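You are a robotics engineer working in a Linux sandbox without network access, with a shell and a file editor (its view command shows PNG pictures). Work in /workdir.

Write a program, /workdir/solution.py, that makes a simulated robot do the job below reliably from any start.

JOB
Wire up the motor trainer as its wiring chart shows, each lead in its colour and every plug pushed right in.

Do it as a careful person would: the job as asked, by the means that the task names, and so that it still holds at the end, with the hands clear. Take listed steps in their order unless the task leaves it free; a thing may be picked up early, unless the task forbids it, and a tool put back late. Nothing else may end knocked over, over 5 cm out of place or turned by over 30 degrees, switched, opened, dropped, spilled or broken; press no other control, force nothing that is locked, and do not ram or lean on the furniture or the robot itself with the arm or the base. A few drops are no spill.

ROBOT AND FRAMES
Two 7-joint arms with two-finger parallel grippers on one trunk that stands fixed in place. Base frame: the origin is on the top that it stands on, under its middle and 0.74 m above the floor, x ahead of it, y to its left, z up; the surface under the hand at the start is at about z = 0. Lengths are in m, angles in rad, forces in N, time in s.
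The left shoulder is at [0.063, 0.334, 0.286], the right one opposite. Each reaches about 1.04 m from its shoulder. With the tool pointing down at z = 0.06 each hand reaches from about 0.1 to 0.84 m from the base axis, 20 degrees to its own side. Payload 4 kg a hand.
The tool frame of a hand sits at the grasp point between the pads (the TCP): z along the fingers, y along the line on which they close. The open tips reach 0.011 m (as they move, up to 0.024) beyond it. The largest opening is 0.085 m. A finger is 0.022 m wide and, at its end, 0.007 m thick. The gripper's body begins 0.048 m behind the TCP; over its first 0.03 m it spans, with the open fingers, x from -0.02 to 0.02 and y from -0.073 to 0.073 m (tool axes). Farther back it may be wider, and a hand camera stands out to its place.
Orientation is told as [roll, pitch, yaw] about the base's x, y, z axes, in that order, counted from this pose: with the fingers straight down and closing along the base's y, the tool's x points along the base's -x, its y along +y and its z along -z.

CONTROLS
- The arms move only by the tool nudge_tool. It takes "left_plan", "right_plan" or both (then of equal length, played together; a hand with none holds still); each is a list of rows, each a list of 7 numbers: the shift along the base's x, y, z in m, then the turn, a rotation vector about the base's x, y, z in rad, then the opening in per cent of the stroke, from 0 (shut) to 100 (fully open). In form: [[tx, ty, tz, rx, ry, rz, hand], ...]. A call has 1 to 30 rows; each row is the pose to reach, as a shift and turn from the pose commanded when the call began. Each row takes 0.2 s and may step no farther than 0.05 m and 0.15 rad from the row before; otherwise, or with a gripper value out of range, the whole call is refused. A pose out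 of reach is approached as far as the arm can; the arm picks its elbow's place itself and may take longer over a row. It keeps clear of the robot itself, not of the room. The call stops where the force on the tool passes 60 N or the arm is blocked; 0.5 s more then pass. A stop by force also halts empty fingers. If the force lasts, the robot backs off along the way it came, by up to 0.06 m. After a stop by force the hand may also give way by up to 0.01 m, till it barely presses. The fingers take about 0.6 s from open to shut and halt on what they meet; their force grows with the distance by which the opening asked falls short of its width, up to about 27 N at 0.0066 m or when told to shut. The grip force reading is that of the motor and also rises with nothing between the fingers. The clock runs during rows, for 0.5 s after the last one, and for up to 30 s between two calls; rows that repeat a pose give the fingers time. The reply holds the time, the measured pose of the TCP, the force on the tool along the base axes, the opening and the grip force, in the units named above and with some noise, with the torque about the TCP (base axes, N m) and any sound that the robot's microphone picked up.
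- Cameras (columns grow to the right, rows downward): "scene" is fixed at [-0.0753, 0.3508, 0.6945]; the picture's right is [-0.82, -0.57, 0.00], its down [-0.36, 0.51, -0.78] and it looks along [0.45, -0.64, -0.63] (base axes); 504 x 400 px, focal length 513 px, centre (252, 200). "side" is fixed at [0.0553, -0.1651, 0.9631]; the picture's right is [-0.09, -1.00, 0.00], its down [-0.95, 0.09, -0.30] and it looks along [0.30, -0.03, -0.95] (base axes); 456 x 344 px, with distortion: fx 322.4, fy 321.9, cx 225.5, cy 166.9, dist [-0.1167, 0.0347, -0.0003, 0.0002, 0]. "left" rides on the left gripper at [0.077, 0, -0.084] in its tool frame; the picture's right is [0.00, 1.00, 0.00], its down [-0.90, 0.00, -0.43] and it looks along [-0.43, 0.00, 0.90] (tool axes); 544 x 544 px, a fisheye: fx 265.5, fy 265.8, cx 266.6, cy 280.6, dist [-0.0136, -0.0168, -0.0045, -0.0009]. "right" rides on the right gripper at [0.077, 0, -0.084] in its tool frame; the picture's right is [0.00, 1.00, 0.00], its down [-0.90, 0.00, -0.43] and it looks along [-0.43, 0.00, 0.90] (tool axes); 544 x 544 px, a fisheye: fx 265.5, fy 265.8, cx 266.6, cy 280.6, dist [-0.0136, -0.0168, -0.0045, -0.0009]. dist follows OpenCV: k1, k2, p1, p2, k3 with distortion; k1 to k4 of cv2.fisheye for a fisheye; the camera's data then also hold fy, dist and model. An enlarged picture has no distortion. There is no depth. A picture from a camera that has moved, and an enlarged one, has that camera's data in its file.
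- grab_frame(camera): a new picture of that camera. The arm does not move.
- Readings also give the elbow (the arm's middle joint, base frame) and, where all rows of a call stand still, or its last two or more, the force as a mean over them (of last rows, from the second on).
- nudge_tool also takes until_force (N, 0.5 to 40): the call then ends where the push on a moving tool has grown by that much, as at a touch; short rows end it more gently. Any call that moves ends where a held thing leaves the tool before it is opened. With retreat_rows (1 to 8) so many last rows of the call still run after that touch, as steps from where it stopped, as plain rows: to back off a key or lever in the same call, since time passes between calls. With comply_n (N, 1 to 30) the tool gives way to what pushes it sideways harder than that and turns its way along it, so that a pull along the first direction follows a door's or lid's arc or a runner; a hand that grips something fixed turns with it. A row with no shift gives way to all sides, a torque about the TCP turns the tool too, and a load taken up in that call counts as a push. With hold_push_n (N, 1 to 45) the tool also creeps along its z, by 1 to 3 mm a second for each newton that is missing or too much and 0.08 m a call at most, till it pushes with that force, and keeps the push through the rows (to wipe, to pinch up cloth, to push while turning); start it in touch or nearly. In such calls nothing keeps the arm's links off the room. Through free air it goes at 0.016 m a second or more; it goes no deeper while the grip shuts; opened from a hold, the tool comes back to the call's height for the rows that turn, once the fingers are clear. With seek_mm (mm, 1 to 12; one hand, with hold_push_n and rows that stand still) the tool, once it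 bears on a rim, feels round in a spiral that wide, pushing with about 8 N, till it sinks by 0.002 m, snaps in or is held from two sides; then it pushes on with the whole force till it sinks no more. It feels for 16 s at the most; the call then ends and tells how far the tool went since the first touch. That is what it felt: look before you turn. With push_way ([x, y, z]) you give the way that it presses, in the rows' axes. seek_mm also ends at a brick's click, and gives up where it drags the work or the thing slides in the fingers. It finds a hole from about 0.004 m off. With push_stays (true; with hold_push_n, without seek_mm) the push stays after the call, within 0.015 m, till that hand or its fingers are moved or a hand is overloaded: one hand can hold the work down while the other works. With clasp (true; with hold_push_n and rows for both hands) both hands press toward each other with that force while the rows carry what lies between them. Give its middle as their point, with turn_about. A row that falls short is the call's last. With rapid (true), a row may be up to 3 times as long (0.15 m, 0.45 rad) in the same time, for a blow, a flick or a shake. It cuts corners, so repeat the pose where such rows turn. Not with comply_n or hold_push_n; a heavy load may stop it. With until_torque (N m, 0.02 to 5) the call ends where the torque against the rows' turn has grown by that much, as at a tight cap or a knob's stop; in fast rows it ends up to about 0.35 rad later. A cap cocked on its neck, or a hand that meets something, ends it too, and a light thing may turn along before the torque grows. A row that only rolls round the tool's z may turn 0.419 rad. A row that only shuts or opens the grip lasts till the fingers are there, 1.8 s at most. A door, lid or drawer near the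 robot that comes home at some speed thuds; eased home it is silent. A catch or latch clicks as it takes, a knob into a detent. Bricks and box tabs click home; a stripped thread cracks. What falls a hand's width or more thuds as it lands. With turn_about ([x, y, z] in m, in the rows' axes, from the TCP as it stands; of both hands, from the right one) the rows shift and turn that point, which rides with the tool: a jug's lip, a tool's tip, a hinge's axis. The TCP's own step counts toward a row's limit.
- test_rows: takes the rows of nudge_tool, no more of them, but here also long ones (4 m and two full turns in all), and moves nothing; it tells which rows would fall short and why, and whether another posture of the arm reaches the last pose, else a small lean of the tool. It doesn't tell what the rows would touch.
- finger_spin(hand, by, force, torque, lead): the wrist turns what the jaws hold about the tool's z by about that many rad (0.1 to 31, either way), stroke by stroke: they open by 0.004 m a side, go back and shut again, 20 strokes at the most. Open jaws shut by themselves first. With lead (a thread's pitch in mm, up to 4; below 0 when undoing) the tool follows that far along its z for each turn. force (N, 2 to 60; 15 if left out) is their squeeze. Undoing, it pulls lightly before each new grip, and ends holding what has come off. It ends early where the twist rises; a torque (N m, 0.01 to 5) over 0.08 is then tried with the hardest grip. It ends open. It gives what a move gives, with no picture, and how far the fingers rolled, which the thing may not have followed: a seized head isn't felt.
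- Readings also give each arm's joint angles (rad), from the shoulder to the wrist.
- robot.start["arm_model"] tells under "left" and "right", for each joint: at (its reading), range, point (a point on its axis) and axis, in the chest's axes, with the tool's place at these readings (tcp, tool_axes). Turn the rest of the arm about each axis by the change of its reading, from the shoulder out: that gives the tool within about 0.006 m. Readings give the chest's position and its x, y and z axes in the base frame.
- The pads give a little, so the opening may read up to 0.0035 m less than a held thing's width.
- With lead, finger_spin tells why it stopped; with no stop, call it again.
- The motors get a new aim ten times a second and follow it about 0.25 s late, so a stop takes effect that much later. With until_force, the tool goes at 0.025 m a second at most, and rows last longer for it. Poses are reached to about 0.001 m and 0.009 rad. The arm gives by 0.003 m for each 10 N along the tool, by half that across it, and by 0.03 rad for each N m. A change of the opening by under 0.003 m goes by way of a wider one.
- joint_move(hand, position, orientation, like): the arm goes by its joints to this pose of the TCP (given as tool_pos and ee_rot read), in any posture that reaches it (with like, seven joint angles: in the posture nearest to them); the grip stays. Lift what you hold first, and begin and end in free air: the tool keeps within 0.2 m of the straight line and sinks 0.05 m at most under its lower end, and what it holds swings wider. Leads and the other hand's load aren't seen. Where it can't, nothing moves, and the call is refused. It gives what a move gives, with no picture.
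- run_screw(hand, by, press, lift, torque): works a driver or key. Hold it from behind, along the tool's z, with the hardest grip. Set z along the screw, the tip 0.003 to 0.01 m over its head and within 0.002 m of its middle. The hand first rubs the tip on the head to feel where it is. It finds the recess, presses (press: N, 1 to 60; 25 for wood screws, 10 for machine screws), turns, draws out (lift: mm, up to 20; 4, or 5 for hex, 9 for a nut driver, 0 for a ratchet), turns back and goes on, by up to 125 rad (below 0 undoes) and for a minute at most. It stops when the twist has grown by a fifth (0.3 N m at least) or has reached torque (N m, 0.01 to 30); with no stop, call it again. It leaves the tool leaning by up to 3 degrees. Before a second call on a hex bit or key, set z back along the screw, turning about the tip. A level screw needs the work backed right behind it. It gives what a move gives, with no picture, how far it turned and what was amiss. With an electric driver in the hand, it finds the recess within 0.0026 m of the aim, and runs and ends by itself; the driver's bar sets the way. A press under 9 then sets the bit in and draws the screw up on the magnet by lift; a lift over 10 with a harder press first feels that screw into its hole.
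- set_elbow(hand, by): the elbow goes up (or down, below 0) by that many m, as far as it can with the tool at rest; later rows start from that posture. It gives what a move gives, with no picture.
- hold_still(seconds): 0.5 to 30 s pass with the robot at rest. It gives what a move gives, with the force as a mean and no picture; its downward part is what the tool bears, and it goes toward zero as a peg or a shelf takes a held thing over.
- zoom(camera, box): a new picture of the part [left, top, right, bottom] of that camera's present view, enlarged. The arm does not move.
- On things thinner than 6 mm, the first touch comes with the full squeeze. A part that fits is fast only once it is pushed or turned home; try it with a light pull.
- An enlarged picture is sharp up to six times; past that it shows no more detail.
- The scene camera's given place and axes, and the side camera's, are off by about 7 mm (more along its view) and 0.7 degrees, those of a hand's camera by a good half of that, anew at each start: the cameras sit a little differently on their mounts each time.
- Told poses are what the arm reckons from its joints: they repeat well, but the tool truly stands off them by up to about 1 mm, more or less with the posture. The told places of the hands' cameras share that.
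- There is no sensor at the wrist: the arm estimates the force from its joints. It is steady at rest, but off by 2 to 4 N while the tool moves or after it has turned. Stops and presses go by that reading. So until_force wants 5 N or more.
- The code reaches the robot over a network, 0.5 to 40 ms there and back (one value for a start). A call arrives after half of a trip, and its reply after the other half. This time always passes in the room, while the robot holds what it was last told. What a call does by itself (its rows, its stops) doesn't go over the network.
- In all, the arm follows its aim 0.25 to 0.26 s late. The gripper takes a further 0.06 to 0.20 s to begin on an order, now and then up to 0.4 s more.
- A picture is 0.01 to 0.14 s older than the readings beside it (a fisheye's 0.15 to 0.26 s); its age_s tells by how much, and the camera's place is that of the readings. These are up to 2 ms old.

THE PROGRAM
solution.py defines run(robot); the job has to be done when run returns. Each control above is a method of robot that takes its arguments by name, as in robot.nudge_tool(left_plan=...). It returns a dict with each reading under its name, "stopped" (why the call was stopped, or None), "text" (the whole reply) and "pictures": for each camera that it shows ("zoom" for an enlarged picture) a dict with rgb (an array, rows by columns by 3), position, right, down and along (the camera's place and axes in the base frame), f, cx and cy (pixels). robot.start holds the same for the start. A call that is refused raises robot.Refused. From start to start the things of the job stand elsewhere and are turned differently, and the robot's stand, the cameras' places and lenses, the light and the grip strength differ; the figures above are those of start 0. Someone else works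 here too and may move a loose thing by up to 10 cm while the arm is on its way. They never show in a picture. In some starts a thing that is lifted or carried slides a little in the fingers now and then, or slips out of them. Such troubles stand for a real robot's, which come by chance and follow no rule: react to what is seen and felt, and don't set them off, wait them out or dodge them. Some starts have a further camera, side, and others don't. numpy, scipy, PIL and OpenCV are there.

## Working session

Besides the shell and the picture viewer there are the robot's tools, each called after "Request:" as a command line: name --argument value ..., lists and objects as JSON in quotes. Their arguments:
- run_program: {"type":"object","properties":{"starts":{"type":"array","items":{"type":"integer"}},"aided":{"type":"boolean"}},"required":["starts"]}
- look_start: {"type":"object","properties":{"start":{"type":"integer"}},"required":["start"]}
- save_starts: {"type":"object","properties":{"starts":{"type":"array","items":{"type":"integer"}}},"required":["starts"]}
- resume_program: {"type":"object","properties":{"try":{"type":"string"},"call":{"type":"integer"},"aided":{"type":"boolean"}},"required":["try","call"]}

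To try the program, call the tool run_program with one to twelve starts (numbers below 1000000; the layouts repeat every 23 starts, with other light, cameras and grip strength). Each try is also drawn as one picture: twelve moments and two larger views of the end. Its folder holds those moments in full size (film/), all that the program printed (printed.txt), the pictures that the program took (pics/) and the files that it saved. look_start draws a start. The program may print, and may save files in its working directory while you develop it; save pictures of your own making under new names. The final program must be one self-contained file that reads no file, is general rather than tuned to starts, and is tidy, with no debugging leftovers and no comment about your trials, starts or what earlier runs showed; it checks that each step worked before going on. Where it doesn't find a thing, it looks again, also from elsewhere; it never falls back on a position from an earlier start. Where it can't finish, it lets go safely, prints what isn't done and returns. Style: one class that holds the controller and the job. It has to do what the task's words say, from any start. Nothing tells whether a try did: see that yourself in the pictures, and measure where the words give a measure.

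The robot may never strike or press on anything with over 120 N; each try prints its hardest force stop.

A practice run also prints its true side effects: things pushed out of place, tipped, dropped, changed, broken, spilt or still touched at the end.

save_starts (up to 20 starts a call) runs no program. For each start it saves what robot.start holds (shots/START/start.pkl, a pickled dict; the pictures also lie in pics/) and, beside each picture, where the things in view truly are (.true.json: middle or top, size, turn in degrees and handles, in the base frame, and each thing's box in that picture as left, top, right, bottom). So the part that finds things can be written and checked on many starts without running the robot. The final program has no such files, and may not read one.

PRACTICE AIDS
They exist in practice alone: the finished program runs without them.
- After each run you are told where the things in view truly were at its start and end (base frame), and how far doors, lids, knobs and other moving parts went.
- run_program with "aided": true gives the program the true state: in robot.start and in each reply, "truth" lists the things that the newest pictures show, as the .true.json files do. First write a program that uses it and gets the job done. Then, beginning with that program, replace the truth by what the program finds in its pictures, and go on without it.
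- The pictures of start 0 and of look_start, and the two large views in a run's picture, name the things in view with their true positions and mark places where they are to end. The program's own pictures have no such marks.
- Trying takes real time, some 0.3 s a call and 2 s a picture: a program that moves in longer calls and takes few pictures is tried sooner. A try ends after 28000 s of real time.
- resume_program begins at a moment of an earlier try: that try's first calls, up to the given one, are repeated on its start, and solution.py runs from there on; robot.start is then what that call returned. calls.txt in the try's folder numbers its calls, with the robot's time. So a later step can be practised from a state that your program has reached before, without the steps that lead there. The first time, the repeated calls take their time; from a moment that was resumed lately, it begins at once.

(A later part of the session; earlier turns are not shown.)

```bash
cd /workdir; sed -n 420,930p dev/main.py
```

```text
        """The worst posture met while the tool goes through these poses."""
        worst = self.posture_cost(hand, joints)
        for step in self.in_steps(poses[0], poses[1:], 0.05, 0.3):
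            if worst >= limit:
                return np.inf
            joints, _, miss = self.follow(hand, joints, step)
            worst = max(worst, self.posture_cost(hand, joints) if miss < 0.02 else np.inf)
        return worst

    def best_posture(self, hand, poses):
        """The cost and the joint angles of the best posture in which to begin a path."""
        now, best = self.joints(hand), (np.inf, None)
        for joints in self.postures(hand, poses[0]):
            swing = 0.08 * np.linalg.norm(joints - now)
            cost = swing + self.path_cost(hand, joints, poses, best[0] - swing)
            if cost < best[0] and self.least_room(hand, now, joints) > 0:
                best = cost, joints
        return best

    def least_room(self, hand, start, end):
        """The room to spare, from the bench and from all that is fixed, on the way from one posture to another."""
        steps = [self.forward(hand, joints) for joints in np.linspace(start, end, 16)[1:-1]]
        return min(min(position[2] - 0.09, points[3, 1] - self.wall - 0.09,
                       self.gap((position, tool), self.opening[hand]) - 0.005)
                   for position, tool, points, _ in steps)

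    def is_clear(self, poses, opening):
        """Whether the hand stays off all that is fixed on its way through these poses."""
        return all(self.gap(pose, opening) > 0.0015 for pose in self.in_steps(poses[0], poses, 0.008, 0.2))

    def gap(self, pose, opening):
        """The hand's least distance to what is fixed: the trainer, its seated plugs, its neighbours and the wall."""
        half = opening / 2
        balls = [(0, 0, -0.09, 0.042), (0, 0, -0.15, 0.048), (0, 0, -0.22, 0.055), (0, 0, -0.31, 0.086),
                 (0.085, 0, -0.095, 0.028), (0.04, 0, -0.18, 0.045)]
        for side in (-1, 1):
            balls.append((0, side * (0.044 + 0.2 * half), -0.06, 0.022))
            for x in (-1, 1):
                balls += [(x * 0.007, side * (half + 0.004), 0.018, 0.004),
                          (x * 0.005, side * (half + 0.008), 0.002, 0.007),
                          (x * 0.005, side * (half + 0.009), -0.012, 0.008),
                          (x * 0.005, side * (half + 0.016), -0.034, 0.015)]
        balls = np.array(balls)
        centres, radii = pose[0] + balls[:, :3] @ pose[1].T, balls[:, 3]
        boxes = [(centres, box) for box in POST]
        if self.trainer:
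            local = self.in_trainer(centres)
            boxes += [(local, box) for box in KEEP_OUT + [self.seated_box(name) for name in self.seated]]
        gaps = [np.linalg.norm(points - np.clip(points, *box), axis=1) for points, box in boxes]
        return (np.min(gaps + [centres[:, 1] - self.wall], axis=0) - radii).min()

    # ------------------------------------------------------------- the trainer

    def at(self, x, y, z):
        """A point of the trainer's frame in the base frame."""
        origin, axes = self.trainer[self.hand]
        return origin + axes @ (x, y, z)

    def in_trainer(self, points):
        origin, axes = self.trainer[self.hand]
        return (points - origin) @ axes

    def facing(self, yaw=0.0, pitch=0.0):
        return self.trainer[self.hand][1] @ heading_frame(yaw, pitch)

    def socket(self, name):
        return self.at(0, SOCKETS[name], SOCKET_HEIGHT)

    def plug_in(self, name, out=0.0):
        """A socket's plug as it sits when it stands out by so much."""
        square = self.facing()
        return Plug(self.wiring[name], self.socket(name) - square[:, 0] * (PLUG_FRONT + out), square, 0)

    @staticmethod
    def seated_box(name):
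        return ((PLUG_END - PLUG_FRONT, SOCKETS[name] - PLUG_HALF, SOCKET_HEIGHT - PLUG_HALF),
                (0.0, SOCKETS[name] + PLUG_HALF, SOCKET_HEIGHT + PLUG_HALF))

    # ---------------------------------------------------------------- pictures

    @staticmethod
    def corrected(view, error):
        return {**view, "position": view["position"] + view["axes"] @ error[:3], "axes": view["axes"] @ turn(error[3:])}

    def as_view(self, picture):
        hand = self.hand
        view = {"rgb": picture["rgb"].astype(np.float32), "position": np.array(picture["position"]),
                "axes": np.array([picture[k] for k in ("right", "down", "along")]).T,
                "f": picture["f"], "fy": picture.get("fy", picture["f"]), "cx": picture["cx"], "cy": picture["cy"],
                "dist": picture.get("dist")}
        view = self.corrected(view, self.mount_error[hand])
        view["hidden"] = self.fingers_in(view)
        return view

    def fingers_in(self, view):
        """A mask of the pixels that the gripper covers, or that lie outside the lens's circle."""
        position, tool = self.pose(self.hand)
        half = self.reading[self.hand + "_grip_width"] / 2
        reach = FINGER_REACH + 0.001 - 0.013 * (2 * half / STROKE) ** 2
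        shape = view["rgb"].shape
        mask = cv2.dilate(cv2.morphologyEx((view["rgb"].max(2) < 6).astype(np.uint8), cv2.MORPH_OPEN, np.ones((9, 9))),
                          np.ones((9, 9))) * (view["dist"] is not None)
        boxes = [((-0.03, -0.08, -0.07), (0.02, 0.08, -0.046))]
        for side in (-1, 1):
            boxes += [((-0.012, side * (half - 0.0007), reach - 0.04), (0.012, side * (half + 0.009), reach)),
                      ((-0.014, side * (half + 0.004), reach - 0.04), (0.014, side * (half + 0.018), reach - 0.008)),
                      ((-0.02, side * (half + 0.001), -0.06), (0.02, side * 0.08, reach - 0.036))]
        for low, high in boxes:
            mask |= hull_mask(shape, project(view, position + box_corners(low, high) @ tool.T))
        return mask

    def look(self):
        return self.as_view(self.robot.grab_frame(camera=self.hand)["pictures"][self.hand])

    def look_closely(self, points):
        """An enlarged picture that holds these points."""
        hand, lens = self.hand, self.lens[self.hand]
        position, tool = self.pose(hand)
        wide = {**lens, "position": position + tool @ self.mount[hand][0], "axes": tool @ self.mount[hand][1]}
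        pixels = project(self.corrected(wide, self.mount_error[hand]), points)
        middle, half = (pixels.min(0) + pixels.max(0)) / 2, max(np.ptp(pixels, axis=0).max() / 2 + 4, 30)
        size = np.array(lens["rgb"].shape[1::-1])
        middle = np.clip(middle, half, size - half)
        box = [int(v) for v in (*np.maximum(middle - half, 0), *np.minimum(middle + half, size))]
        view = self.as_view(self.robot.zoom(camera=hand, box=box)["pictures"]["zoom"])
        tone = np.log(view["rgb"] + 6) - np.log(self.bench[hand] + 6)
        on_bench = (np.ptp(cv2.blur(tone, (5, 5)), axis=2) < 0.09) & (view["hidden"] == 0)
        if on_bench.mean() > 0.03:                           # each picture has its own exposure
            tone -= np.median(tone[on_bench], axis=0)
        view["tone"] = tone
        return view

    def seated_in(self, view):
        """A mask of the pixels that the seated plugs cover."""
        mask = np.zeros_like(view["hidden"])
        for name in self.seated:
            mask |= self.plug_mask(view, self.plug_in(name).centre, self.facing(), 0.001)
        return mask

    @staticmethod
    def plug_mask(view, centre, frame, margin, parts=PLUG_PARTS):
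        mask = np.zeros_like(view["hidden"])
        for part in parts:
            mask |= hull_mask(mask.shape, project(view, centre + plug_vertices(part) @ frame.T))
        return cv2.dilate(mask, disc(1 + 2 * round(margin * view["f"] / np.linalg.norm(centre - view["position"]))))

    def note_bench(self, view):
        """Take the bench's colour from the part of it under the camera."""
        spread = np.linspace(-0.09, 0.09, 40)
        pixels = project(view, plane_grid(view["position"] * (1, 1, 0), *np.eye(3)[:2], spread, spread))
        self.bench[self.hand] = np.median(sample(view["rgb"], pixels).reshape(-1, 3), axis=0)

    def find_wall(self):
        """The wall beside the right arm stands where the bench's blue ends."""
        view = self.look()
        x, y = view["position"][0], self.arm["right"]["points"][1, 1]
        offsets = -np.arange(0.04, 0.4, 0.002)
        pixels = project(view, plane_grid(np.array([x, y, 0]), *np.eye(3)[:2], np.linspace(-0.08, 0.12, 60), offsets))
        strip = np.log(sample(view["rgb"], pixels) + 6)
        blueness = np.median(strip[..., 2] - strip[..., 0], axis=0)
        drop = np.convolve(blueness, np.r_[-np.ones(10), np.ones(10)] / 10, "valid")
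        if drop.max() > 0.06:
            self.wall = y + offsets[drop.argmax() + 10]

    @staticmethod
    def find_row(view):
        """The trainer's origin and axes, roughly, from its row of ten dark discs; None if they aren't seen."""
        cell = 0.002
        grid = plane_grid(SOCKET_HEIGHT * UP, *np.eye(3)[:2], np.arange(0.2, 0.66, cell), np.arange(-0.6, 0.4, cell))
        ring = [np.array([0, np.cos(a), np.sin(a)]) for a in np.arange(8) * np.pi / 4]
        grey = np.log(view["rgb"].mean(2) + 6)
        around = np.min([sample(grey, project(view, grid + 0.0125 * way)) for way in ring], axis=0)
        within = np.max([sample(grey, project(view, grid + 0.004 * way)) for way in ring], axis=0)
        discs = cv2.dilate(np.clip(around - within, 0, 0.4), np.ones((2, 3)))
        best, row = 0.15, None
        for yaw in np.arange(-0.3, 0.301, 0.01):
            score = np.mean([np.roll(discs, (round(s * np.sin(yaw) / cell), -round(s * np.cos(yaw) / cell)), (0, 1))
                             for s in SOCKETS.values()], axis=0)
            if score.max() > best:
                best, row = score.max(), (grid.reshape(-1, 3)[score.argmax()] * (1, 1, 0), heading_frame(yaw))
        return row

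    def find_trainer(self, shift):
        """Look for the sockets from one place after another."""
        self.use("left")
        for x, y in ((0.30, -0.04), (0.36, -0.12), (0.26, 0.04), (0.42, -0.04)):
            self.go_to((np.array([x, y + shift, 0.26]), heading_frame(0, -0.35) @ DOWN))
            self.move(opening=STROKE, settle=1)
            row = self.find_row(self.look())
            if row:
                self.trainer = dict.fromkeys(HANDS, row)
                return
        raise Setback("the trainer's sockets weren't seen")

    def find_dots(self, view):
        """The places, as leftward and upward lengths on the sheet, and the colours of the chart's filled terminals."""
        cell, (_, side, up) = 0.001, self.facing(0, CHART_LEAN).T
        rows, columns = np.arange(-0.07, 0.13, cell), np.arange(-0.42, 0.42, cell)
        pixels = project(view, plane_grid(self.at(*CHART_MIDDLE), up, side, rows, columns))
        level = cv2.GaussianBlur(np.log(sample(view["rgb"], pixels) + 6), (0, 0), 1)
        ink = cv2.morphologyEx(level, cv2.MORPH_BLACKHAT, np.ones((31, 31)))
        solid = cv2.GaussianBlur(cv2.erode(ink.max(2) * sample(1 - view["hidden"], pixels), disc(9)), (0, 0), 1)
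        peaks = np.argwhere((solid > 0.6) & (solid == cv2.dilate(solid, disc(21))))
        return [(np.array([columns[column], rows[row]]), COLOURS[(INKS @ ink[row, column]).argmax()])
                for row, column in peaks[:80]]

    @staticmethod
    def match_terminals(dots):
        """Colours by socket for the most dots that stand in a row and are spaced like the sockets."""
        places, offsets, best = np.array([place for place, _ in dots]), np.array(list(SOCKETS.values())), {}
        for first, last in combinations(sorted(places, key=lambda place: -place[0]), 2):
            for a, b in combinations(offsets, 2):
                step = (first - last) / (a - b)
                if a - b > 0.2 and 0.7 < step[0] < 1.3 and abs(step[1]) < 0.2:
                    misses = np.linalg.norm(last + (offsets[:, None, None] - b) * step - places, axis=2)
                    match = {name: dots[miss.argmin()][1] for name, miss in zip(SOCKETS, misses) if miss.min() < 0.006}
                    best = max(best, match, key=len)
        return best

    def read_chart(self, shift):
        """Read which colour goes to which socket; two views have to agree."""
        readings = []
        for x, y in ((0.06, 0.03), (0.04, -0.03), (0.02, 0.12), (0.02, -0.1), (-0.04, 0.0)):
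            pose = self.at(x, y + shift, 0.31), self.facing(0, -0.7) @ DOWN
            joints = self.best_posture(self.hand, [pose])[1]
            if joints is None:
                continue
            self.travel(pose, joints)
            self.move(opening=STROKE, settle=1)
            wiring = self.match_terminals(self.find_dots(self.look()))
            if sorted(wiring.values()) == sorted(2 * COLOURS):
                if wiring in readings:
                    self.wiring = wiring
                    print("the chart shows: " + ", ".join(f"{colour} in {name}" for name, colour in wiring.items()))
                    return
                readings.append(wiring)
        raise Setback("the chart couldn't be read")

    def find_disc(self, view, guess, search):
        """The middle of a socket's disc in the trainer's front, and the share of its rim that is seen."""
        cell, (_, side, up) = 0.0002, self.facing().T
        reach, radius = int((SOCKET_RADIUS + search + 0.003) / cell), SOCKET_RADIUS / cell
        spread = np.arange(-reach, reach + 1) * cell
        pixels = project(view, plane_grid(guess, up, side, spread, spread))
        grey = cv2.GaussianBlur(sample(view["rgb"].mean(2), pixels), (0, 0), 1.5)
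        hidden = 1 - sample(1 - view["hidden"], pixels)
        angle = np.arange(48) * np.pi / 24
        ways = np.c_[np.sin(angle), np.cos(angle)]
        level, free = np.log(grey + 6), int(search / cell)

        def window(offset):
            row, column = np.round(reach - free + offset).astype(int)
            return level[row:row + 2 * free + 1, column:column + 2 * free + 1]

        score = sum(np.clip(window(way * (radius + 7)) - window(way * (radius - 7)), 0, 0.4) for way in ways)
        middle = np.array(np.unravel_index(cv2.GaussianBlur(score, (0, 0), 3).argmax(), score.shape)) + reach - free
        radii = radius + np.arange(-9, 9.1, 0.25)
        spokes = np.moveaxis(middle + ways[:, None] * radii[:, None], -1, 0)
        profile = map_coordinates(grey, spokes, order=1)
        dark, light = profile[:, :4].mean(1), profile[:, -4:].mean(1)
        rim = radii[0] + 0.25 * np.clip((light[:, None] - profile) / np.maximum(light - dark, 1)[:, None], 0, 1).sum(1)
        good = (light > 1.4 * dark + 2) & ~map_coordinates(hidden, spokes, order=0).any(1)
        design, fit = np.c_[ways, np.ones(48)], np.zeros(3)
        for tolerance in (6, 3, 2):
            used = good & (np.abs(rim - radius - design @ fit) < tolerance)
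            fit = np.linalg.solve(design[used].T @ design[used] + np.diag([0.01, 0.01, 2]),
< truncated lines 267-276 >
...x, y, z, yaw, pitch in ((-0.08, 0.0, 0.22, 0.0, 0.0), (-0.06, 0.04, 0.135, 0.0, -0.35),
                                    (-0.05, -0.04, 0.135, 0.7, -0.15), (-0.045, 0.0, 0.135, -0.35, -0.1)):
            pose = self.at(x, middle + y, z), self.facing(yaw, pitch) @ DOWN
            joints = self.best_posture(hand, [pose])[1]
            if joints is not None:
                self.travel(pose, joints)
                self.move(opening=STROKE, settle=1)
                views.append(self.look())
        if len(views) < 3:
            raise Setback(f"the {hand} hand can't look at the sockets from enough sides")
        self.move(opening=READY_OPENING, settle=1)
        self.note_bench(views[0])
        self.mount_error[hand] = self.fit_mount(views)
        self.ready.append(hand)

    def fit_mount(self, views):
        """The error of the camera's given pose with which all views agree on the sockets.

        The unknowns: that error, the trainer's origin and yaw, and the arm's own small error at each view.
        """
        origin, axes = self.find_row(views[0]) or self.trainer[self.hand]
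        yaw, doubt = (yaw_of(self.trainer[self.ready[0]][1]), 0.002) if self.ready else (yaw_of(axes), 0.1)
        values = np.r_[np.zeros(6), origin, yaw, np.zeros(3 * len(views))]

        def socket_at(v, k, offset):
            return v[6:9] + heading_frame(v[9]) @ (0, offset, SOCKET_HEIGHT) + v[10 + 3 * k:13 + 3 * k]

        def misfit(v, sights):
            seen_as = [self.corrected(view, v[:6]) for view in views]
            errors = [project(seen_as[k], socket_at(v, k, offset)) - pixel for k, offset, pixel in sights]
            return np.r_[np.ravel(errors) / 0.4, v[:3] / 0.004, v[3:6] / 0.007,
                         v[8] / 0.0004, (v[9] - yaw) / doubt, v[10:] / 0.0004]

        for count, search in ((2, 0.015), (4, 0.012), (4, 0.004)):
            sights = []
            for k, view in enumerate(views[:count]):
                seen_as = self.corrected(view, values[:6])
                for offset in SOCKETS.values():
                    point, share = self.find_disc(seen_as, socket_at(values, k, offset), search)
                    if share > 0.75:
                        sights.append((k, offset, project(seen_as, point)))
            fit = least_squares(misfit, values, loss="soft_l1", f_scale=2, x_scale=0.01, args=(sights,))
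            values = fit.x
        if len(sights) < 12 or len({offset for _, offset, _ in sights}) < 7 or np.median(np.abs(fit.fun)) > 2:
            raise Setback(f"the {self.hand} camera's views of the sockets don't agree")
        self.trainer[self.hand] = values[6:9], heading_frame(values[9])
        return values[:6]

    # ------------------------------------------------------------ seeing plugs

    def find_plugs(self, views, xs, ys, wanted, doubts=()):
        """The best matches for lying plugs in a part of the bench (trainer's frame), so many of each colour.

        doubts: places where a match has come to nothing before, and so counts for less.
        """
        forward, side, _ = self.facing().T
        grid = plane_grid(self.at(0, 0, PLUG_HALF), forward, side, xs, ys)
        cell, spots = xs[1] - xs[0], self.in_trainer(grid)
        free = (spots[..., 0] < 0) & np.all([((spots < low) | (spots > high)).any(2) for low, high in KEEP_OUT], axis=0)
        tone = np.zeros(grid.shape, np.float32)
        for view in views:
            pixels = project(view, grid)
            seen = free & (sample(1 - (view["hidden"] | self.seated_in(view)), pixels) > 0)
            tone[seen] = sample(cv2.blur(view["tone"], (3, 3)), pixels)[seen]
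        not_bench = (np.ptp(cv2.blur(tone, (3, 3)), axis=2) > 0.08).astype(np.uint8)
        bulky = cv2.dilate(cv2.morphologyEx(not_bench, cv2.MORPH_OPEN, disc(int(0.032 / cell))),
                           disc(int(0.012 / cell)))
        doubt = sum(0.15 * (np.linalg.norm((grid - place)[..., :2], axis=2) < 0.02) for place in doubts)
        yaws = np.arange(-24, 24) * np.pi / 24
        templates = [plug_template(yaw, cell) for yaw in yaws]
        plugs = []
        for colour, count in wanted.items():
            like = np.minimum(colour_map(tone, colour), 1) * (1 - bulky)
            scores = np.array([cv2.filter2D(like, -1, t, borderType=cv2.BORDER_CONSTANT) for t in templates])
            best = np.where(scores.max(0) > 0.55, scores.max(0) - doubt, -np.inf)
            for _ in range(count):
                k = np.unravel_index(best.argmax(), best.shape)
                if best[k] == -np.inf:
                    break
                plugs.append(Plug(colour, grid[k], self.facing(yaws[scores[:, k[0], k[1]].argmax()]), float(best[k])))
                local = (grid - grid[k]) @ plugs[-1].frame
                best[(np.abs(local[..., 0]) < 0.036) & (np.abs(local[..., 1]) < 0.009)] = -np.inf
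        return plugs

    def fit_plug(self, views, plug, spread, shift=0.0):
        """Fit a plug's silhouette to pictures; the score is the share of its outline that fits.

        spread: how well the given pose is known, along its x, y and z and in pitch and yaw.
        """
        colour, centre, frame, _ = plug
        maps = [(cv2.GaussianBlur(colour_map(view["tone"], colour), (0, 0), 1.2),
                 cv2.GaussianBlur(view["tone"], (0, 0), 1.2),
                 1 - (view["hidden"] | self.seated_in(view))) for view in views]

        def placed(v):
            return centre + frame @ v[:3], frame @ heading_frame(v[4], v[3])

        values = np.array([shift, 0, 0, 0, 0])
        for search in (0.003, 0.002, 0.0012, 0.0007, 0.0005):
            slopes, errors, total = [], [], 0
            middle, axes = placed(values)
            for view, (like, level, visible) in zip(views, maps):
                scale = view["f"] / ((middle - view["position"]) @ view["axes"][:, 2])
                points, normals, metal = plug_outline(view, middle, axes)
                pixels = project(view, middle + points @ axes.T)
                offsets = np.linspace(-search, search, 41)
                lines = pixels[:, None] + normals[:, None] * offsets[:, None] * scale
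                half_step = normals[:, None] * max(0.00022 * scale, 1.5)
                step = sample(like, lines - half_step) - sample(like, lines + half_step)
                change = sample(level, lines + half_step) - sample(level, lines - half_step)
                if colour == "black":                        # its tint fades toward its edges, its darkness doesn't
                    step = change.mean(2) * (sample(like, lines - normals[:, None] * 0.0015 * scale) > 0.4)
                step[metal] = 2 * np.abs(change[metal]).mean(2) * (sample(like, lines - half_step)[metal] < 0.5)
                step *= 1 - 0.4 * (offsets / search) ** 2
                ends = np.stack([pixels, pixels + normals * 0.0005 * scale], 1)
                seen = sample(visible, ends).min(1) > 0
                seen &= ~metal | (search < 0.0015)
                found = seen & (step.max(1) > np.where(metal, 0.12, 0.18))
                along = np.diff(project(view, [middle, middle + 0.01 * axes[:, 0]]), axis=0)[0]
                # The plug's ends count most: they tell where it lies along its axis.
                worth = np.where(np.abs(normals @ along) > 0.5 * np.linalg.norm(along), 4, 1) * ~metal
                total += (np.where(seen, 1, 0.2) * worth).sum()
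                moved = [project(view, m + points @ a.T) - pixels for m, a in map(placed, values + 1e-5 * np.eye(5))]
                slopes.append(np.einsum("kni,ni->nk", np.array(moved), normals)[found] / (1e-5 * scale))
                errors.append(np.c_[offsets[step.argmax(1)], worth][found])
            slopes, (errors, worth) = np.vstack(slopes), np.vstack(errors).T
            change = np.zeros(5)
            for _ in range(5):
                weights = 1 / (1 + ((errors - slopes @ change) / (0.3 * search)) ** 2) ** 2 / 0.0004 ** 2
                prior = 1 / np.square(spread)
                change = np.linalg.solve((slopes.T * weights) @ slopes + np.diag(prior),
                                         (slopes.T * weights) @ errors - prior * values)
            values = values + change
        fitting = np.abs(errors - slopes @ change) < 0.0004
        return Plug(colour, *placed(values), worth[fitting].sum() / total)

    def best_fit(self, views, plug, spread):
        """Like fit_plug, for a plug that may lie some way along its axis from where it is thought to be."""
        fits = [self.fit_plug(views, plug, spread)]
        if fits[0].score < 0.8:
            fits += [self.fit_plug(views, plug, spread, shift) for shift in (-0.005, 0.005, -0.01, 0.01)]
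        return max(fits, key=lambda fit: fit.score)

    def open_sockets(self, colour):
        return [name for name in self.wiring if self.wiring[name] == colour and name not in self.seated]

    def survey(self):
        """Find the plugs that lie loose; while some are missing, look from elsewhere."""
        wanted = {colour: len(self.open_sockets(colour)) for colour in COLOURS if self.open_sockets(colour)}
        found = {colour: [] for colour in wanted}
        tile = box_corners((-0.28, -0.13, 0), (0.0, 0.13, 0))
        for x, y in ((-0.15, 0.0), (-0.09, 0.13), (-0.09, -0.13), (-0.2, 0.06)):
            if not wanted or not self.go_to_view(self.at(x, y, 0.32)):
                continue
            views = [self.look_closely(self.at(0, y / 2 + offset, 0) + tile @ self.facing().T)
                     for offset in (-0.22, 0.22, 0.0)]
            plugs = self.find_plugs(views, np.arange(-0.34, 0.02, 0.0015), np.arange(-0.42, 0.42, 0.0015), wanted,
                                    [centre for centre, _, _ in self.failures])
            for colour in list(wanted):
                found[colour] = max(found[colour], [plug for plug in plugs if plug.colour == colour],
                                    key=lambda group: (len(group), sum(plug.score for plug in group)))
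                if sum(plug.score > 0.85 for plug in found[colour]) == wanted[colour]:
                    del wanted[colour]
        self.loose = [plug for group in found.values() for plug in group]
        if not self.loose:
            self.in_doubt = True
            raise Setback("no loose plug was seen")

    def examine(self, plug):
        """Measure a lying plug from above and from the side.  Gives it with a map of the clutter round it."""
        x, y, _ = self.in_trainer(plug.centre)
        if not any(self.go_to_view(self.at(min(x, -0.04) + dx, y + dy, 0.25))
                   for dx, dy in ((0, 0), (0, 0.04), (0.04, 0), (0, -0.04), (0.04, 0.06))):
            raise Setback(f"the {plug.colour} plug can't be looked at from above")
        views = [self.look_closely(plug.centre + box_corners((-0.07, -0.07, 0), (0.07, 0.07, 0)))]
        spread = np.arange(-0.07, 0.07, 0.001)
        guesses = self.find_plugs(views, x + spread, y + spread, dict.fromkeys(COLOURS, 2)) + [plug]
        nearby = [self.best_fit(views, guess, (0.01, 0.01, 0.002, 0.05, 0.2)) for guess in guesses]
        plug = max((fit for fit, guess in zip(nearby, guesses)
                    if guess.colour == plug.colour and np.linalg.norm(guess.centre - plug.centre) < 0.025),
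                   key=lambda fit: fit.score)
        if plug.score < 0.3:
            raise Setback(f"the {plug.colour} plug isn't where it was seen")
        sides = [side * 0.09 * heading_frame(yaw_of(plug.frame))[:, 1] for side in (1, -1)]
        shoulder = self.arm[self.hand]["points"][1]
        sides.sort(key=lambda side: side @ (plug.centre - shoulder)
                   + 2 * max(self.in_trainer(plug.centre + side)[0] + 0.04, 0))
        if any(self.go_to_view(plug.centre + side + 0.22 * UP) for side in sides):
            views.append(self.look_closely(
                plug.centre + box_corners((-0.04, -0.02, 0), (0.04, 0.02, 0.01)) @ plug.frame.T))
            ray = views[0]["position"] - plug.centre
            guesses = [plug._replace(centre=plug.centre + ray * rise / ray[2]) for rise in (0.0, 0.006, 0.012, 0.02)]
            plug = max((self.fit_plug(views, guess, (0.01, 0.01, 0.005, 0.2, 0.2)) for guess in guesses),
                       key=lambda fit: fit.score)
            if plug.score < 0.3:
                raise Setback(f"the {plug.colour} plug has moved")
        x, y, z = self.in_trainer(plug.centre)
        if z < 0.0075 or (z < 0.0098 and abs(plug.frame[2, 0]) < 0.07):      # it lies flat on the bench
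            plug = plug._replace(centre=self.at(x, y, PLUG_HALF), frame=heading_frame(yaw_of(plug.frame)))
        neighbours = [fit for fit in nearby
                      if fit.score > 0.5 and np.linalg.norm((fit.centre - plug.centre)[:2]) > 0.01]
        return plug, self.clutter_round(views[0], plug, neighbours)

    @staticmethod
    def map_grid(plug):
        spread, level = np.arange(-MAP_REACH, MAP_REACH + 1) * 0.001, heading_frame(yaw_of(plug.frame))
        return plane_grid(plug.centre + PLUG_HALF * UP, level[:, 0], level[:, 1], spread, spread)

    def clutter_round(self, view, plug, neighbours):
        """A map of the cables and plugs round a plug, seen from above; its rows run along the plug."""
        grid = self.map_grid(plug)
        pixels = project(view, grid)
        along, across = np.mgrid[-MAP_REACH:MAP_REACH + 1, -MAP_REACH:MAP_REACH + 1]
        own = sample(self.plug_mask(view, plug.centre, plug.frame, 0.0015), pixels) > 0
        own |= (along < -25) & (np.abs(across) < 1 - 0.15 * along)
        clutter = np.any([(sample(colour_map(view["tone"], colour), pixels) > 0.6) & ~(own & (colour == plug.colour))
                          for colour in COLOURS], axis=0)
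        x, y, _ = np.moveaxis(self.in_trainer(grid), -1, 0)
        clutter = cv2.morphologyEx((clutter & (x < 0)).astype(np.uint8), cv2.MORPH_OPEN, np.ones((2, 2)))
        rigid = cv2.morphologyEx(clutter, cv2.MORPH_OPEN, disc(9))
        for other in neighbours:
            rigid |= sample(self.plug_mask(view, other.centre, other.frame, 0, ["body", "pin"]), pixels)
        for name in self.seated:                             # such a plug holds its cable's end stiffly in the air
            rigid |= (np.abs(y - SOCKETS[name]) < 0.002) & (x > -0.065) & (x < 0)
        return np.maximum(clutter, 4 * rigid).astype(np.float32)

    # ---------------------------------------------------------------- planning

    def grasp_pose(self, plug, place, lean, flipped, least_height=0.002):
        """The tool's pose with the fingertips beside a plug, at a place along it and as low as its underside."""
        tool = heading_frame(yaw_of(plug.frame), lean) @ heading_frame(np.pi * flipped) @ DOWN
        point = plug.centre + plug.frame[:, 0] * place
        tips = max(point[2] - PLUG_HALF - 0.001, self.at(0, 0, least_height + FINGER_HALF_WIDTH * abs(np.sin(lean)))[2])
        return point + tool[:, 2] * ((tips - point[2]) / tool[2, 2] - FINGER_REACH), tool

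    @staticmethod
```

```bash
cd /workdir; sed -n 930,1430p dev/main.py
```

```text
    @staticmethod
    def backed_off(pose, rise, shift=0.0):
        """A pose drawn back along the fingers until it is so much higher, and shifted."""
        return pose[0] + pose[1][:, 2] * rise / pose[1][2, 2] + shift, pose[1]

    @staticmethod
    def holding(grip, centre, frame):
        """The tool's pose that puts a held plug (its centre and axes in the tool's frame) at a pose."""
        tool = frame @ grip[1].T
        return centre - tool @ grip[0], tool

    def carry_path(self, grip, pose, name):
        """From the bench, over the other leads, to just before a socket."""
        x, y, _ = self.in_trainer(pose[0] + pose[1] @ grip[0])
        start = np.array([min(x, -0.055), y, CARRY_HEIGHT])
        end = np.array([-PLUG_TIP - STAND_OFF, SOCKETS[name], CARRY_HEIGHT])
        yaw = yaw_of(self.facing().T @ pose[1] @ grip[1])
        path = [(pose[0] + 0.008 * UP, pose[1])]
        path += [self.holding(grip, self.at(*(start + (end - start) * k)), self.facing(yaw * (1 - k)))
                 for k in np.linspace(0, 1, 4)]
        return path + [self.holding(grip, self.at(*end[:2], SOCKET_HEIGHT), self.facing())]

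    def aside_path(self, grip, pose, name, share):
        """Along the bench, away from the trainer, and some share of the way round toward facing the socket."""
        start = self.in_trainer(pose[0] + pose[1] @ grip[0])
        end = np.array([np.clip(start[0] - 0.02, -0.13, -0.09),
                        start[1] + share * np.clip(SOCKETS[name] - start[1], -0.04, 0.04), PLUG_HALF])
        yaw = yaw_of(self.facing().T @ pose[1] @ grip[1])
        stages = (((end[0], start[1], start[2] + 0.004), 0), (end + 0.004 * UP, 0.5), (end + 0.004 * UP, 1), (end, 1))
        spins = [(point, heading_frame(-yaw * share * k) @ pose[1]) for point, k in stages]
        return [(self.at(*point) - tool @ grip[0], tool) for point, tool in spins]

    def best_way(self, plug, name, hands, clutter=None, limit=np.inf):
        """The easiest way to take a plug to a socket, or else to set it aside where it is easier to take."""
        tried = [(hand, place) for centre, hand, place in self.failures if np.linalg.norm(centre - plug.centre) < 0.015]
        crowding = area_round(clutter, -12, 12, 18)[:, MAP_REACH] if clutter is not None else np.zeros(2 * MAP_REACH)
        options = []
        for hand in hands:
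            for place in FIRM_PLACES + END_PLACES:
                cost = (0.7 * (hand != self.hand) + 60 * abs(place - FIRM_PLACES[0])
                        + 0.004 * crowding[MAP_REACH + round(place * 1000)]
                        + 0.2 * sum(h == hand for h, _ in tried) ** 2
                        + 0.4 * sum(abs(p - place) < 0.005 for _, p in tried) ** 2)
                for lean in LEANS:
                    if place in FIRM_PLACES:
                        options.append(Way(cost + 3 * abs(lean), hand, place, lean, False, None, None))
                    options += [Way(cost + 3 * abs(lean) + 5 + 0.3 * flipped - share,
                                    hand, place, lean, flipped, share, None)
                                for flipped in (False, True) for share in (1.0, 0.5, 0.0)]
        best, efforts = None, {}
        for way in sorted(options, key=lambda option: option.cost):
            if way.cost >= limit:
                break
            grasp = self.grasp_pose(plug, way.place, way.lean, way.flipped)
            path = [self.backed_off(grasp, SAFE_HEIGHT - grasp[0][2]), grasp]
            kind = way.hand, way.lean, way.flipped, way.aside
            if efforts.get(kind) == np.inf or not self.is_clear(path[::-1], READY_OPENING):
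                continue
            grip = grasp[1].T @ (plug.centre - grasp[0]), grasp[1].T @ plug.frame
            if way.aside is None:
                path += self.carry_path(grip, grasp, name)
                path.append(self.holding(grip, self.plug_in(name).centre, self.facing()))
            else:
                path += self.aside_path(grip, grasp, name, way.aside)
            path.append(self.backed_off(path[-1], SAFE_HEIGHT - path[-1][0][2]))
            if not self.is_clear(path[3:], 2 * PLUG_HALF):
                continue
            if kind not in efforts:
                efforts[kind] = self.best_posture(way.hand, path)[0]
            if way.cost + efforts[kind] < limit:
                limit = way.cost + efforts[kind]
                best = way._replace(cost=limit, path=path)
        return best

    @contextmanager
    def supposing(self, seated):
        """Plan as if just these sockets were filled."""
        known, self.seated = self.seated, seated
        try:
            yield
        finally:
            self.seated = known

    def tightness(self, plug):
        """Zero if the fingers have room beside a lying plug's middle, more if only by its ends, most if nowhere."""
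        for cost, places in ((0, FIRM_PLACES[:3]), (0.7, FIRM_PLACES[3:]), (2, END_PLACES)):
            grasps = (self.grasp_pose(plug, place, lean, False) for place in places for lean in LEANS)
            if any(self.is_clear([grasp, self.backed_off(grasp, 0.06)], READY_OPENING) for grasp in grasps):
                return cost
        return 20

    def hindrance(self, plug, name):
        """What speaks against taking this plug to this socket next."""
        y, target = self.in_trainer(plug.centre)[1], SOCKETS[name]
        names = self.open_sockets(plug.colour)
        cost = 0.3 * len(names) + 6 * max(0.9 - plug.score, 0) + 2 * abs(y - target)
        for other in self.loose:
            if other is plug:
                continue
            other_x, other_y, _ = self.in_trainer(other.centre)
            cost += 1.5 * np.exp(-((other_y - target) / 0.025) ** 2) * np.clip((other_x + 0.15) / 0.1, 0.2, 1)
            if other_x > -0.11 and abs(other_y - target) < 0.07:
                cost -= self.tightness(other)
                with self.supposing(self.seated | {name}):
                    cost += self.tightness(other)
            cost += ((other_y - y) * (target - other_y) > 0) * (1.0 if other.colour == plug.colour else 0.3)
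            if other.colour == plug.colour:
                on_left = (plug.centre - other.centre) @ (plug.frame[:, 1] + other.frame[:, 1]) > 0
                cost += 4 * (on_left != (target == max(SOCKETS[n] for n in names)))
                cost += 10 * max(abs(y - other_y) - abs(target - other_y), 0)
        return cost

    def choose_move(self):
        """The plug, the socket and the way for the next step; None if no loose plug can be taken."""
        moves = [(self.hindrance(plug, name), plug, name)
                 for plug in self.loose for name in self.open_sockets(plug.colour)]
        best, limit = None, np.inf
        for cost, plug, name in sorted(moves, key=lambda move: move[0]):
            way = self.best_way(plug, name, self.ready, limit=limit - cost)
            if way:
                best, limit = (plug, name, way), cost + way.cost
        return best

    def choose_landing(self, plug, way, clutter):
        """Where the fingers come down on free bench, as shifts from the grasp: along the plug, and to its side.

        From there they push stray cables aside, so that none is caught between them.  A seated plug's cable that
        hangs over the plug is pushed away from where the plug is to go, so that the fingers don't hook it.
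        """
        level, row = heading_frame(yaw_of(plug.frame)), MAP_REACH + round(way.place * 1000)
        (x, y, _), grasp, leftward = self.in_trainer(plug.centre), way.path[1], self.facing()[:, 1]
        overhung = way.aside is None and x > -0.08 and any(abs(y - SOCKETS[name]) < 0.009 for name in self.seated)
        onward = overhung * ((way.path[-2][0] - grasp[0]) @ leftward) * (level[:, 1] @ leftward)
        under_open = 0.6 * area_round(clutter, -13, 13, 13) + 0.4 * area_round(clutter, -13, 13, 19)
        under_shut, across_plug = area_round(clutter, -13, 13, 11), clutter[:, MAP_REACH - 10:MAP_REACH + 11].sum(1)
        options = []
        for along in range(-44, 45, 2):
            # What lies on the way from behind gets shoved against the plug's tail.
            cost = 0.5 * abs(along) + 5 * (along != 0) + across_plug[row + along + 13:row + 13].sum()
            options.append((cost + under_open[row + along, MAP_REACH], along, 0))
            options += [(cost + 15 + abs(side) + 0.3 * under_open[row + along, MAP_REACH]
                         + under_shut[row + along, MAP_REACH + side] + 100 * (side * onward < 0), along, side)
                        for side in (-34, -28, -22, -16, -10, -5, 5, 10, 16, 22, 28, 34)]
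        for _, along, side in sorted(options):
            slide, sweep = level[:, 0] * along / 1000, level[:, 1] * side / 1000
            descent = [self.backed_off(grasp, rise, slide + sweep) for rise in (0.07, 0.014)]
            if (self.is_clear([grasp, self.backed_off(grasp, 0, slide), self.backed_off(grasp, 0.014, slide)],
                              READY_OPENING)
                    and self.is_clear(descent + [self.backed_off(grasp, 0.014, slide)], 0 if side else READY_OPENING)):
                return slide, sweep

    def choose_exit(self, plug, way, clutter):
        """The shift along the bench that brings a grasped plug out from under cables and seated plugs."""
        x, y, _ = np.moveaxis(self.in_trainer(self.map_grid(plug)), -1, 0)
        fixed = (x > 0.003) & (np.abs(y) < 0.23)
        for name in self.seated:
            fixed |= (np.abs(y - SOCKETS[name]) < PLUG_HALF) & (x > PLUG_END - PLUG_FRONT - 0.004)
        above = area_round(clutter + 10 * fixed.astype(np.float32), round(way.place * 1000) - 8, 31, 9)
        level, grasp = heading_frame(yaw_of(plug.frame)), way.path[1]
        options = [(above[MAP_REACH + along, MAP_REACH + side] + 0.8 * np.hypot(along, side), along, side)
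                   for along in range(-52, 13, 4) for side in range(-32, 33, 4)]
        for _, along, side in sorted(options):
            shift = level @ (along, side, 0) / 1000
            if self.is_clear([grasp, self.backed_off(grasp, 0, shift)], 2 * PLUG_HALF):
                return shift
        return np.zeros(3)

    # ---------------------------------------------------------------- handling

    def feel_to(self, pose, force=6):
        """Move the fingers gently, on past what gives way; they may stop just short, on a cable."""
        left = np.inf
        for _ in range(3):
            arrived = self.move(pose, speed=0.025, until_force=force)
            before, left = left, np.linalg.norm(self.pose(self.hand)[0] - pose[0])
            if arrived or left < 0.0035:
                return
            if before - left < 0.003:
                break
        raise Setback("the fingers met something beside the plug")

    def shut_on_plug(self, least_width=HOLD_WIDTHS[0]):
        """Shut the fingers; tell whether they hold one plug alone.  They creep on a cable squashed beside it."""
        began = self.reading["t"]
        self.move(opening=0.0, settle=1)
        return (least_width < self.reading[self.hand + "_grip_width"] < HOLD_WIDTHS[1]
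                and self.reading["t"] - began < SHUTTING_TIME)

    def pick(self, plug, way, clutter):
        """Take hold of a lying plug.  Gives its centre and axes in the tool's frame."""
        slide, sweep = self.choose_landing(plug, way, clutter)
        crowded = area_round(clutter, -13, 13, 18)[:, MAP_REACH]
        rows = MAP_REACH + np.round(1000 * (way.place + np.array([0, slide @ plug.frame[:, 0]]))).astype(int)
        by_body = way.place > PLUG_END
        over_cables = by_body and crowded[rows].max() > 8
        grasp = self.grasp_pose(plug, way.place, way.lean, way.flipped, 0.0042 if over_cables else 0.002)
        self.go_to(*way.path)
        self.must_move(self.backed_off(grasp, 0.07, slide + sweep), self.backed_off(grasp, 0.045, slide + sweep),
                       opening=0.001 if sweep.any() else READY_OPENING, settle=2)
        if sweep.any():
            self.feel_to(self.backed_off(grasp, 0.0125, slide + sweep))
            self.feel_to(self.backed_off(grasp, 0.0125, slide), 7)
            self.move(opening=READY_OPENING, settle=1)
        if slide.any():
            self.feel_to(self.backed_off(grasp, 0, slide))
            self.feel_to(grasp, 7)
        if over_cables:                                      # what lies beside the plug is to end under the fingertips
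            self.feel_to(self.backed_off(grasp, 0.005))
            self.move(opening=SNUG_OPENING, settle=1)
            if self.reading[self.hand + "_grip_width"] > SNUG_OPENING + 0.001:
                raise Setback(f"something lies between a finger and the {plug.colour} plug")
        self.feel_to(grasp)
        if not self.shut_on_plug(HOLD_WIDTHS[0] if by_body else 0.0015):
            self.move(opening=READY_OPENING, settle=1)
            raise Setback(f"the fingers don't hold the {plug.colour} plug alone")
        position, tool = self.pose(self.hand)
        along, across = tool.T @ plug.frame[:, 0] * (1, 0, 1), np.array([0, -1.0 if way.flipped else 1.0, 0])
        along /= np.linalg.norm(along)
        return tool.T @ (plug.centre - position) * (1, 0, 1), np.c_[along, across, np.cross(along, across)]

    def carry(self, *poses):
        """Take a held plug through some poses; if a lead holds it back, return the way it came."""
        start = self.aim[self.hand]
        path = [start] + self.in_steps(start, poses, 0.012, 0.12)
        if not self.move(*path[1:], until_force=18):
            reached = np.argmin([np.linalg.norm(position - self.aim[self.hand][0]) for position, _ in path])
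            self.move(*path[reached::-1], until_force=18)
            raise Setback("the plug was held back on its way")

    def measure_grip(self, view, colour, grip, height_known):
        """The held plug's pose in the tool's frame, as a picture shows it.

        One picture hardly tells a shift along the plug from one in height, so the better known of the two is trusted.
        """
        position, tool = self.pose(self.hand)
        spread = (0.005, 0.0015, 0.0015, 0.08, 0.015) if height_known else (0.0015, 0.0015, 0.003, 0.08, 0.015)
        plug = self.best_fit([view], Plug(colour, position + tool @ grip[0], tool @ grip[1], 0), spread)
        if plug.score < 0.45:
            raise Setback(f"the {colour} plug isn't seen as it should lie between the fingers")
        return tool.T @ (plug.centre - position), tool.T @ plug.frame

    def line_up(self, name, grip, height_known):
        """Measure the held plug and its socket until the pin stands square before the hole."""
        square = self.facing()
        hole = self.socket(name)
        for _ in range(3):
            if not self.is_clear([self.holding(grip, hole - square[:, 0] * PLUG_FRONT, square)], 2 * PLUG_HALF):
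                raise Setback("the plug is held so that the hand would touch the trainer")
            self.must_move(self.holding(grip, hole - square[:, 0] * (PLUG_TIP + STAND_OFF), square),
                           speed=0.05, settle=2)
            view = self.look_closely(hole + box_corners((-0.075, -0.014, -0.004), (0.004, 0.014, 0.016)) @ square.T)
            before, grip = grip, self.measure_grip(view, self.wiring[name], grip, height_known)
            if grip[0][0] < FIRM_PLACES[-1] - 0.006:
                raise Setback(f"the {self.wiring[name]} plug has slid too far in the fingers")
            seen, share = self.find_disc(view, self.socket(name), 0.004)
            if share > 0.35:
                hole = seen
            if np.linalg.norm(turn_between(before[1], grip[1])) < 0.06 and np.linalg.norm(before[0] - grip[0]) < 0.004:
                break
        return hole, grip

    def depth(self, grip, hole):
        """How far the held plug's pin is in."""
        position, tool = self.pose(self.hand)
        return (position + tool @ (grip[0] + grip[1][:, 0] * PLUG_TIP) - hole) @ self.facing()[:, 0]

    def insert(self, name, grip, height_known):
        """Push the held plug in until it snaps; if it meets the rim, feel for the hole."""
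        square, full = self.facing(), PLUG_TIP - PLUG_FRONT
        way = square[:, 0]
        for again in (False, True):
            hole, grip = self.line_up(name, grip, height_known or again)
            self.must_move(self.holding(grip, hole - way * (PLUG_TIP + 0.004), square), speed=0.05, settle=1)
            self.heard = ""
            self.move(self.shifted(way * (0.004 + full + 0.007)), speed=0.015, until_force=16)
            if "snap" not in self.heard:
                if self.depth(grip, hole) < 0.004:
                    self.move(settle=2, hold_push_n=18, seek_mm=4, push_way=way.tolist())
                    self.aim[self.hand] = self.pose(self.hand)
                else:
                    self.move(self.shifted(way * 0.016), speed=0.015, until_force=24)
            if "snap" in self.heard:
                self.bear(HOME_PUSH)
                return
            self.move(self.shifted(-way * (max(self.depth(grip, hole), 0) + STAND_OFF)), speed=0.02)
        raise Setback(f"the {self.wiring[name]} plug didn't go into {name}")

    def bear(self, lead):
        """Aim so far beyond where the tool stands, toward the trainer."""
        way = self.facing()[:, 0]
        ahead = (self.aim[self.hand][0] - self.pose(self.hand)[0]) @ way
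        self.move(self.shifted(way * (lead - ahead)), speed=0.025, settle=1)

    def release(self, name):
        """Ease off the push on a socket's plug, open a little and go up."""
        self.bear(0.001)
        if self.reading[self.hand + "_grip_width"] < HOLD_WIDTHS[0]:
            self.slipped.add(name)
        self.open_and_rise()

    def open_and_rise(self):
        if self.opening[self.hand] < READY_OPENING:
            self.move(opening=READY_OPENING, settle=1)
        pose = self.aim[self.hand]
        if pose[0][2] < SAFE_HEIGHT:
            self.move(self.backed_off(pose, SAFE_HEIGHT - pose[0][2]))

    def let_go(self):
        """Lay down whatever the fingers hold, clear of the trainer, and go up."""
        hand = self.hand
        if self.opening[hand] == 0 and self.reading[hand + "_grip_width"] > 0.002:
            x, _, z = self.in_trainer(self.pose(hand)[0])
            if z > 0.04:
                self.move(self.shifted(self.facing()[:, 0] * min(-0.1 - x, 0)), speed=0.06)
                self.move(self.shifted(UP * (FINGER_REACH + 0.005 - z)), speed=0.025, until_force=6)
        self.open_and_rise()
        if hand in self.ready and self.reading[hand + "_grip_width"] < HOLD_WIDTHS[1]:
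            print(f"the {hand} hand's fingers don't open; it is used no more")
            self.ready.remove(hand)

    # ----------------------------------------------------------------- the job

    def connect_next(self):
        """Put one more plug into its socket, or set it aside where it can be taken better."""
        self.survey()
        plug, name, way = self.choose_move() or self.make_room()
        try:
            self.use(way.hand)
            plug, clutter = self.examine(plug)
            way = self.best_way(plug, name, [self.hand], clutter) or way._replace(path=None)
            if not way.path:
                raise Setback(f"the {self.hand} hand can't take the {plug.colour} plug")
            grip = self.pick(plug, way, clutter)
            if way.aside is not None:
                *path, down = self.aside_path(grip, self.aim[self.hand], name, way.aside)
                self.carry(*path)
                self.move(down, speed=0.025, until_force=6)
                self.open_and_rise()
                raise Setback(f"the {plug.colour} plug had to be set aside first")
            out = self.shifted(self.choose_exit(plug, way, clutter) + 0.002 * UP)
            self.carry(out, *self.carry_path(grip, out, name))
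            self.insert(name, grip, self.in_trainer(plug.centre)[2] < PLUG_HALF + 0.001)
        except Setback:
            self.failures.append((plug.centre, way.hand, way.place))
            # A hand that is down among the leads may have moved others.
            self.in_doubt |= self.aim[self.hand][0][2] < SAFE_HEIGHT / 2
            raise
        self.seated.add(name)
        self.release(name)
        print(f"the {plug.colour} plug snapped into {name}")

    def seated_path(self, name, out, stroke):
        """Down to a plug that stands so far out of its socket, and on by a stroke toward the trainer."""
        position, tool = grasp = self.grasp_pose(self.plug_in(name, out), FIRM_PLACES[2], 0.0, False)
        return self.backed_off(grasp, SAFE_HEIGHT - position[2]), grasp, (position + self.facing()[:, 0] * stroke, tool)

    def take_seated(self, name, out, stroke):
        """Take hold of a plug in its socket, with the hand that reaches it well.  Gives the stroke's end."""
        path = self.seated_path(name, out, stroke)
        self.use(min(self.ready, key=lambda hand: self.best_posture(hand, path)[0] + 2 * (hand != self.hand)))
        above, grasp, end = self.seated_path(name, out, stroke)
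        self.in_doubt = True
        self.go_to(above, grasp, end)
        self.must_move(self.backed_off(grasp, 0.025), opening=READY_OPENING, settle=1)
        self.feel_to(grasp)
        if not self.shut_on_plug():
            self.open_and_rise()
            raise Setback(f"the fingers don't hold the plug in {name} alone")
        return end

    def press_home(self, name, out):
        self.move(self.take_seated(name, out, out + HOME_PUSH), speed=0.015, settle=1, until_force=24)
        self.release(name)

    def unplug(self, name):
        """Pull a plug straight out of its socket and lay it down away from the trainer."""
        end = self.take_seated(name, 0.0, -0.11)
        if not self.move(self.shifted(-0.03 * self.facing()[:, 0]), speed=0.015, until_force=30):
            self.release(name)
            raise Setback(f"the plug in {name} didn't come out")
        self.seated.discard(name)
        self.must_move(end, speed=0.06)
        self.let_go()

    def make_room(self):
        """Unplug as few plugs as will let the fingers at a loose one.  Gives the move that is then possible."""
        for count in (1, 2):
            for plug in self.loose:
                name = self.open_sockets(plug.colour)[0]
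                near = sorted(self.seated, key=lambda other: np.linalg.norm(self.plug_in(other).centre - plug.centre))
                for blockers in combinations(near[:3], count):
                    with self.supposing(self.seated.difference(blockers)):
                        way = self.best_way(plug, name, self.ready)
                    if way:
                        for blocker in blockers:
                            print(f"the plug in {blocker} comes out again to make room for a {plug.colour} one")
                            self.unplug(blocker)
                        return plug, name, way
        raise Setback("neither arm reaches a loose plug")

    def look_at_socket(self, name):
        """How far a socket's plug stands out and how well it is seen; None if no plug of the right colour is in it."""
        home = self.plug_in(name)
        view = self.look_closely(home.centre + box_corners((-0.04, -0.015, 0), (0.02, 0.015, 0)) @ home.frame.T)
        plug = self.best_fit([view], home, (0.005, 0.0007, 0.0007, 0.03, 0.04))
        stray = (plug.centre - home.centre) @ home.frame
        if plug.score > 0.4 and abs(stray[1]) < 0.002 and -0.014 < stray[0] < 0.003:
            return -stray[0], plug.score
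        return None

    def inspect(self):
        """See which plugs are in their sockets; press home those that stand out, and once those that may do so.

        A sight that contradicts what was believed is checked from the next place.
        """
        self.standing_out, suspects = {}, {}
        for side in (1, -1):
            names = [name for name in self.wiring if side * SOCKETS[name] > 0]
            middle = np.mean([SOCKETS[name] for name in names])
            for x, y in ((-0.04, middle), (-0.05, middle - side * 0.08), (-0.09, middle + side * 0.05)):
                if not names or not self.go_to_view(self.at(x, y, 0.25)):
                    continue
                sights = {}
                for name in list(names):
                    believed = name in self.seated
                    self.seated.discard(name)
                    sight = self.look_at_socket(name)
                    if sight:
                        self.seated.add(name)
                        sights[name] = sight
                    if believed == (name in self.seated):
                        names.remove(name)
                outs = [out for out, _ in sights.values()]
                for name, (out, score) in sights.items():
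                    unsure = name in self.slipped or score < 0.65 or out > min(outs) + 0.0005
                    if out > min(np.median(outs) + 0.0007, 0.0012):
                        self.standing_out[name] = out
                    elif unsure and name not in self.presses:
                        suspects[name] = out
        self.in_doubt = False
        for name, out in {**suspects, **self.standing_out}.items():
            if name in self.seated and self.presses.count(name) < 3:
                print(f"the {self.wiring[name]} plug in {name} gets another push")
                self.presses.append(name)
                self.press_home(name, max(out, 0.0))

    def attempt(self, step, *arguments):
        """Do a step; after a setback, let go safely."""
        try:
            step(*arguments)
        except (Setback, self.robot.Refused) as setback:
            print(f"setback: {setback}")
            self.let_go()

    def prepare(self):
        """Find the wall and the trainer, read the chart, and calibrate both hands on the sockets."""
        self.find_wall()
        for shift in (0.0, 0.04, -0.04, 0.08):
            if not self.ready:
                self.attempt(self.find_trainer, shift)
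            if self.trainer and not self.wiring:
                self.attempt(self.read_chart, shift)
            for hand in HANDS:
                if self.trainer and hand not in self.ready:
                    self.attempt(self.calibrate, hand, shift)
        if self.ready:
            self.attempt(self.use, self.ready[0])

    def next_step(self):
        if self.hand not in self.ready:
            self.use(self.ready[0])
        if self.in_doubt:
            self.inspect()
        else:
            self.connect_next()
            self.in_doubt |= len(self.seated) == len(self.wiring)

    def run(self):
        self.prepare()
        for _ in range(MOST_STEPS):
            if not self.ready or not self.wiring or (len(self.seated) == len(self.wiring) and not self.in_doubt):
                break
            self.attempt(self.next_step)
        self.attempt(self.park)
        missing = [f"{colour} plug right into {name}" for name, colour in self.wiring.items()
                   if name not in self.seated or name in self.standing_out]
        if not self.wiring:
            print("not done: all the wiring, since the chart wasn't read")
        elif missing or self.in_doubt:
            print("not done: " + ", ".join(missing or ["the last check of the plugs"]))
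        else:
            print("all eight plugs are in")


def run(robot):
    TrainerWiring(robot).run()
```

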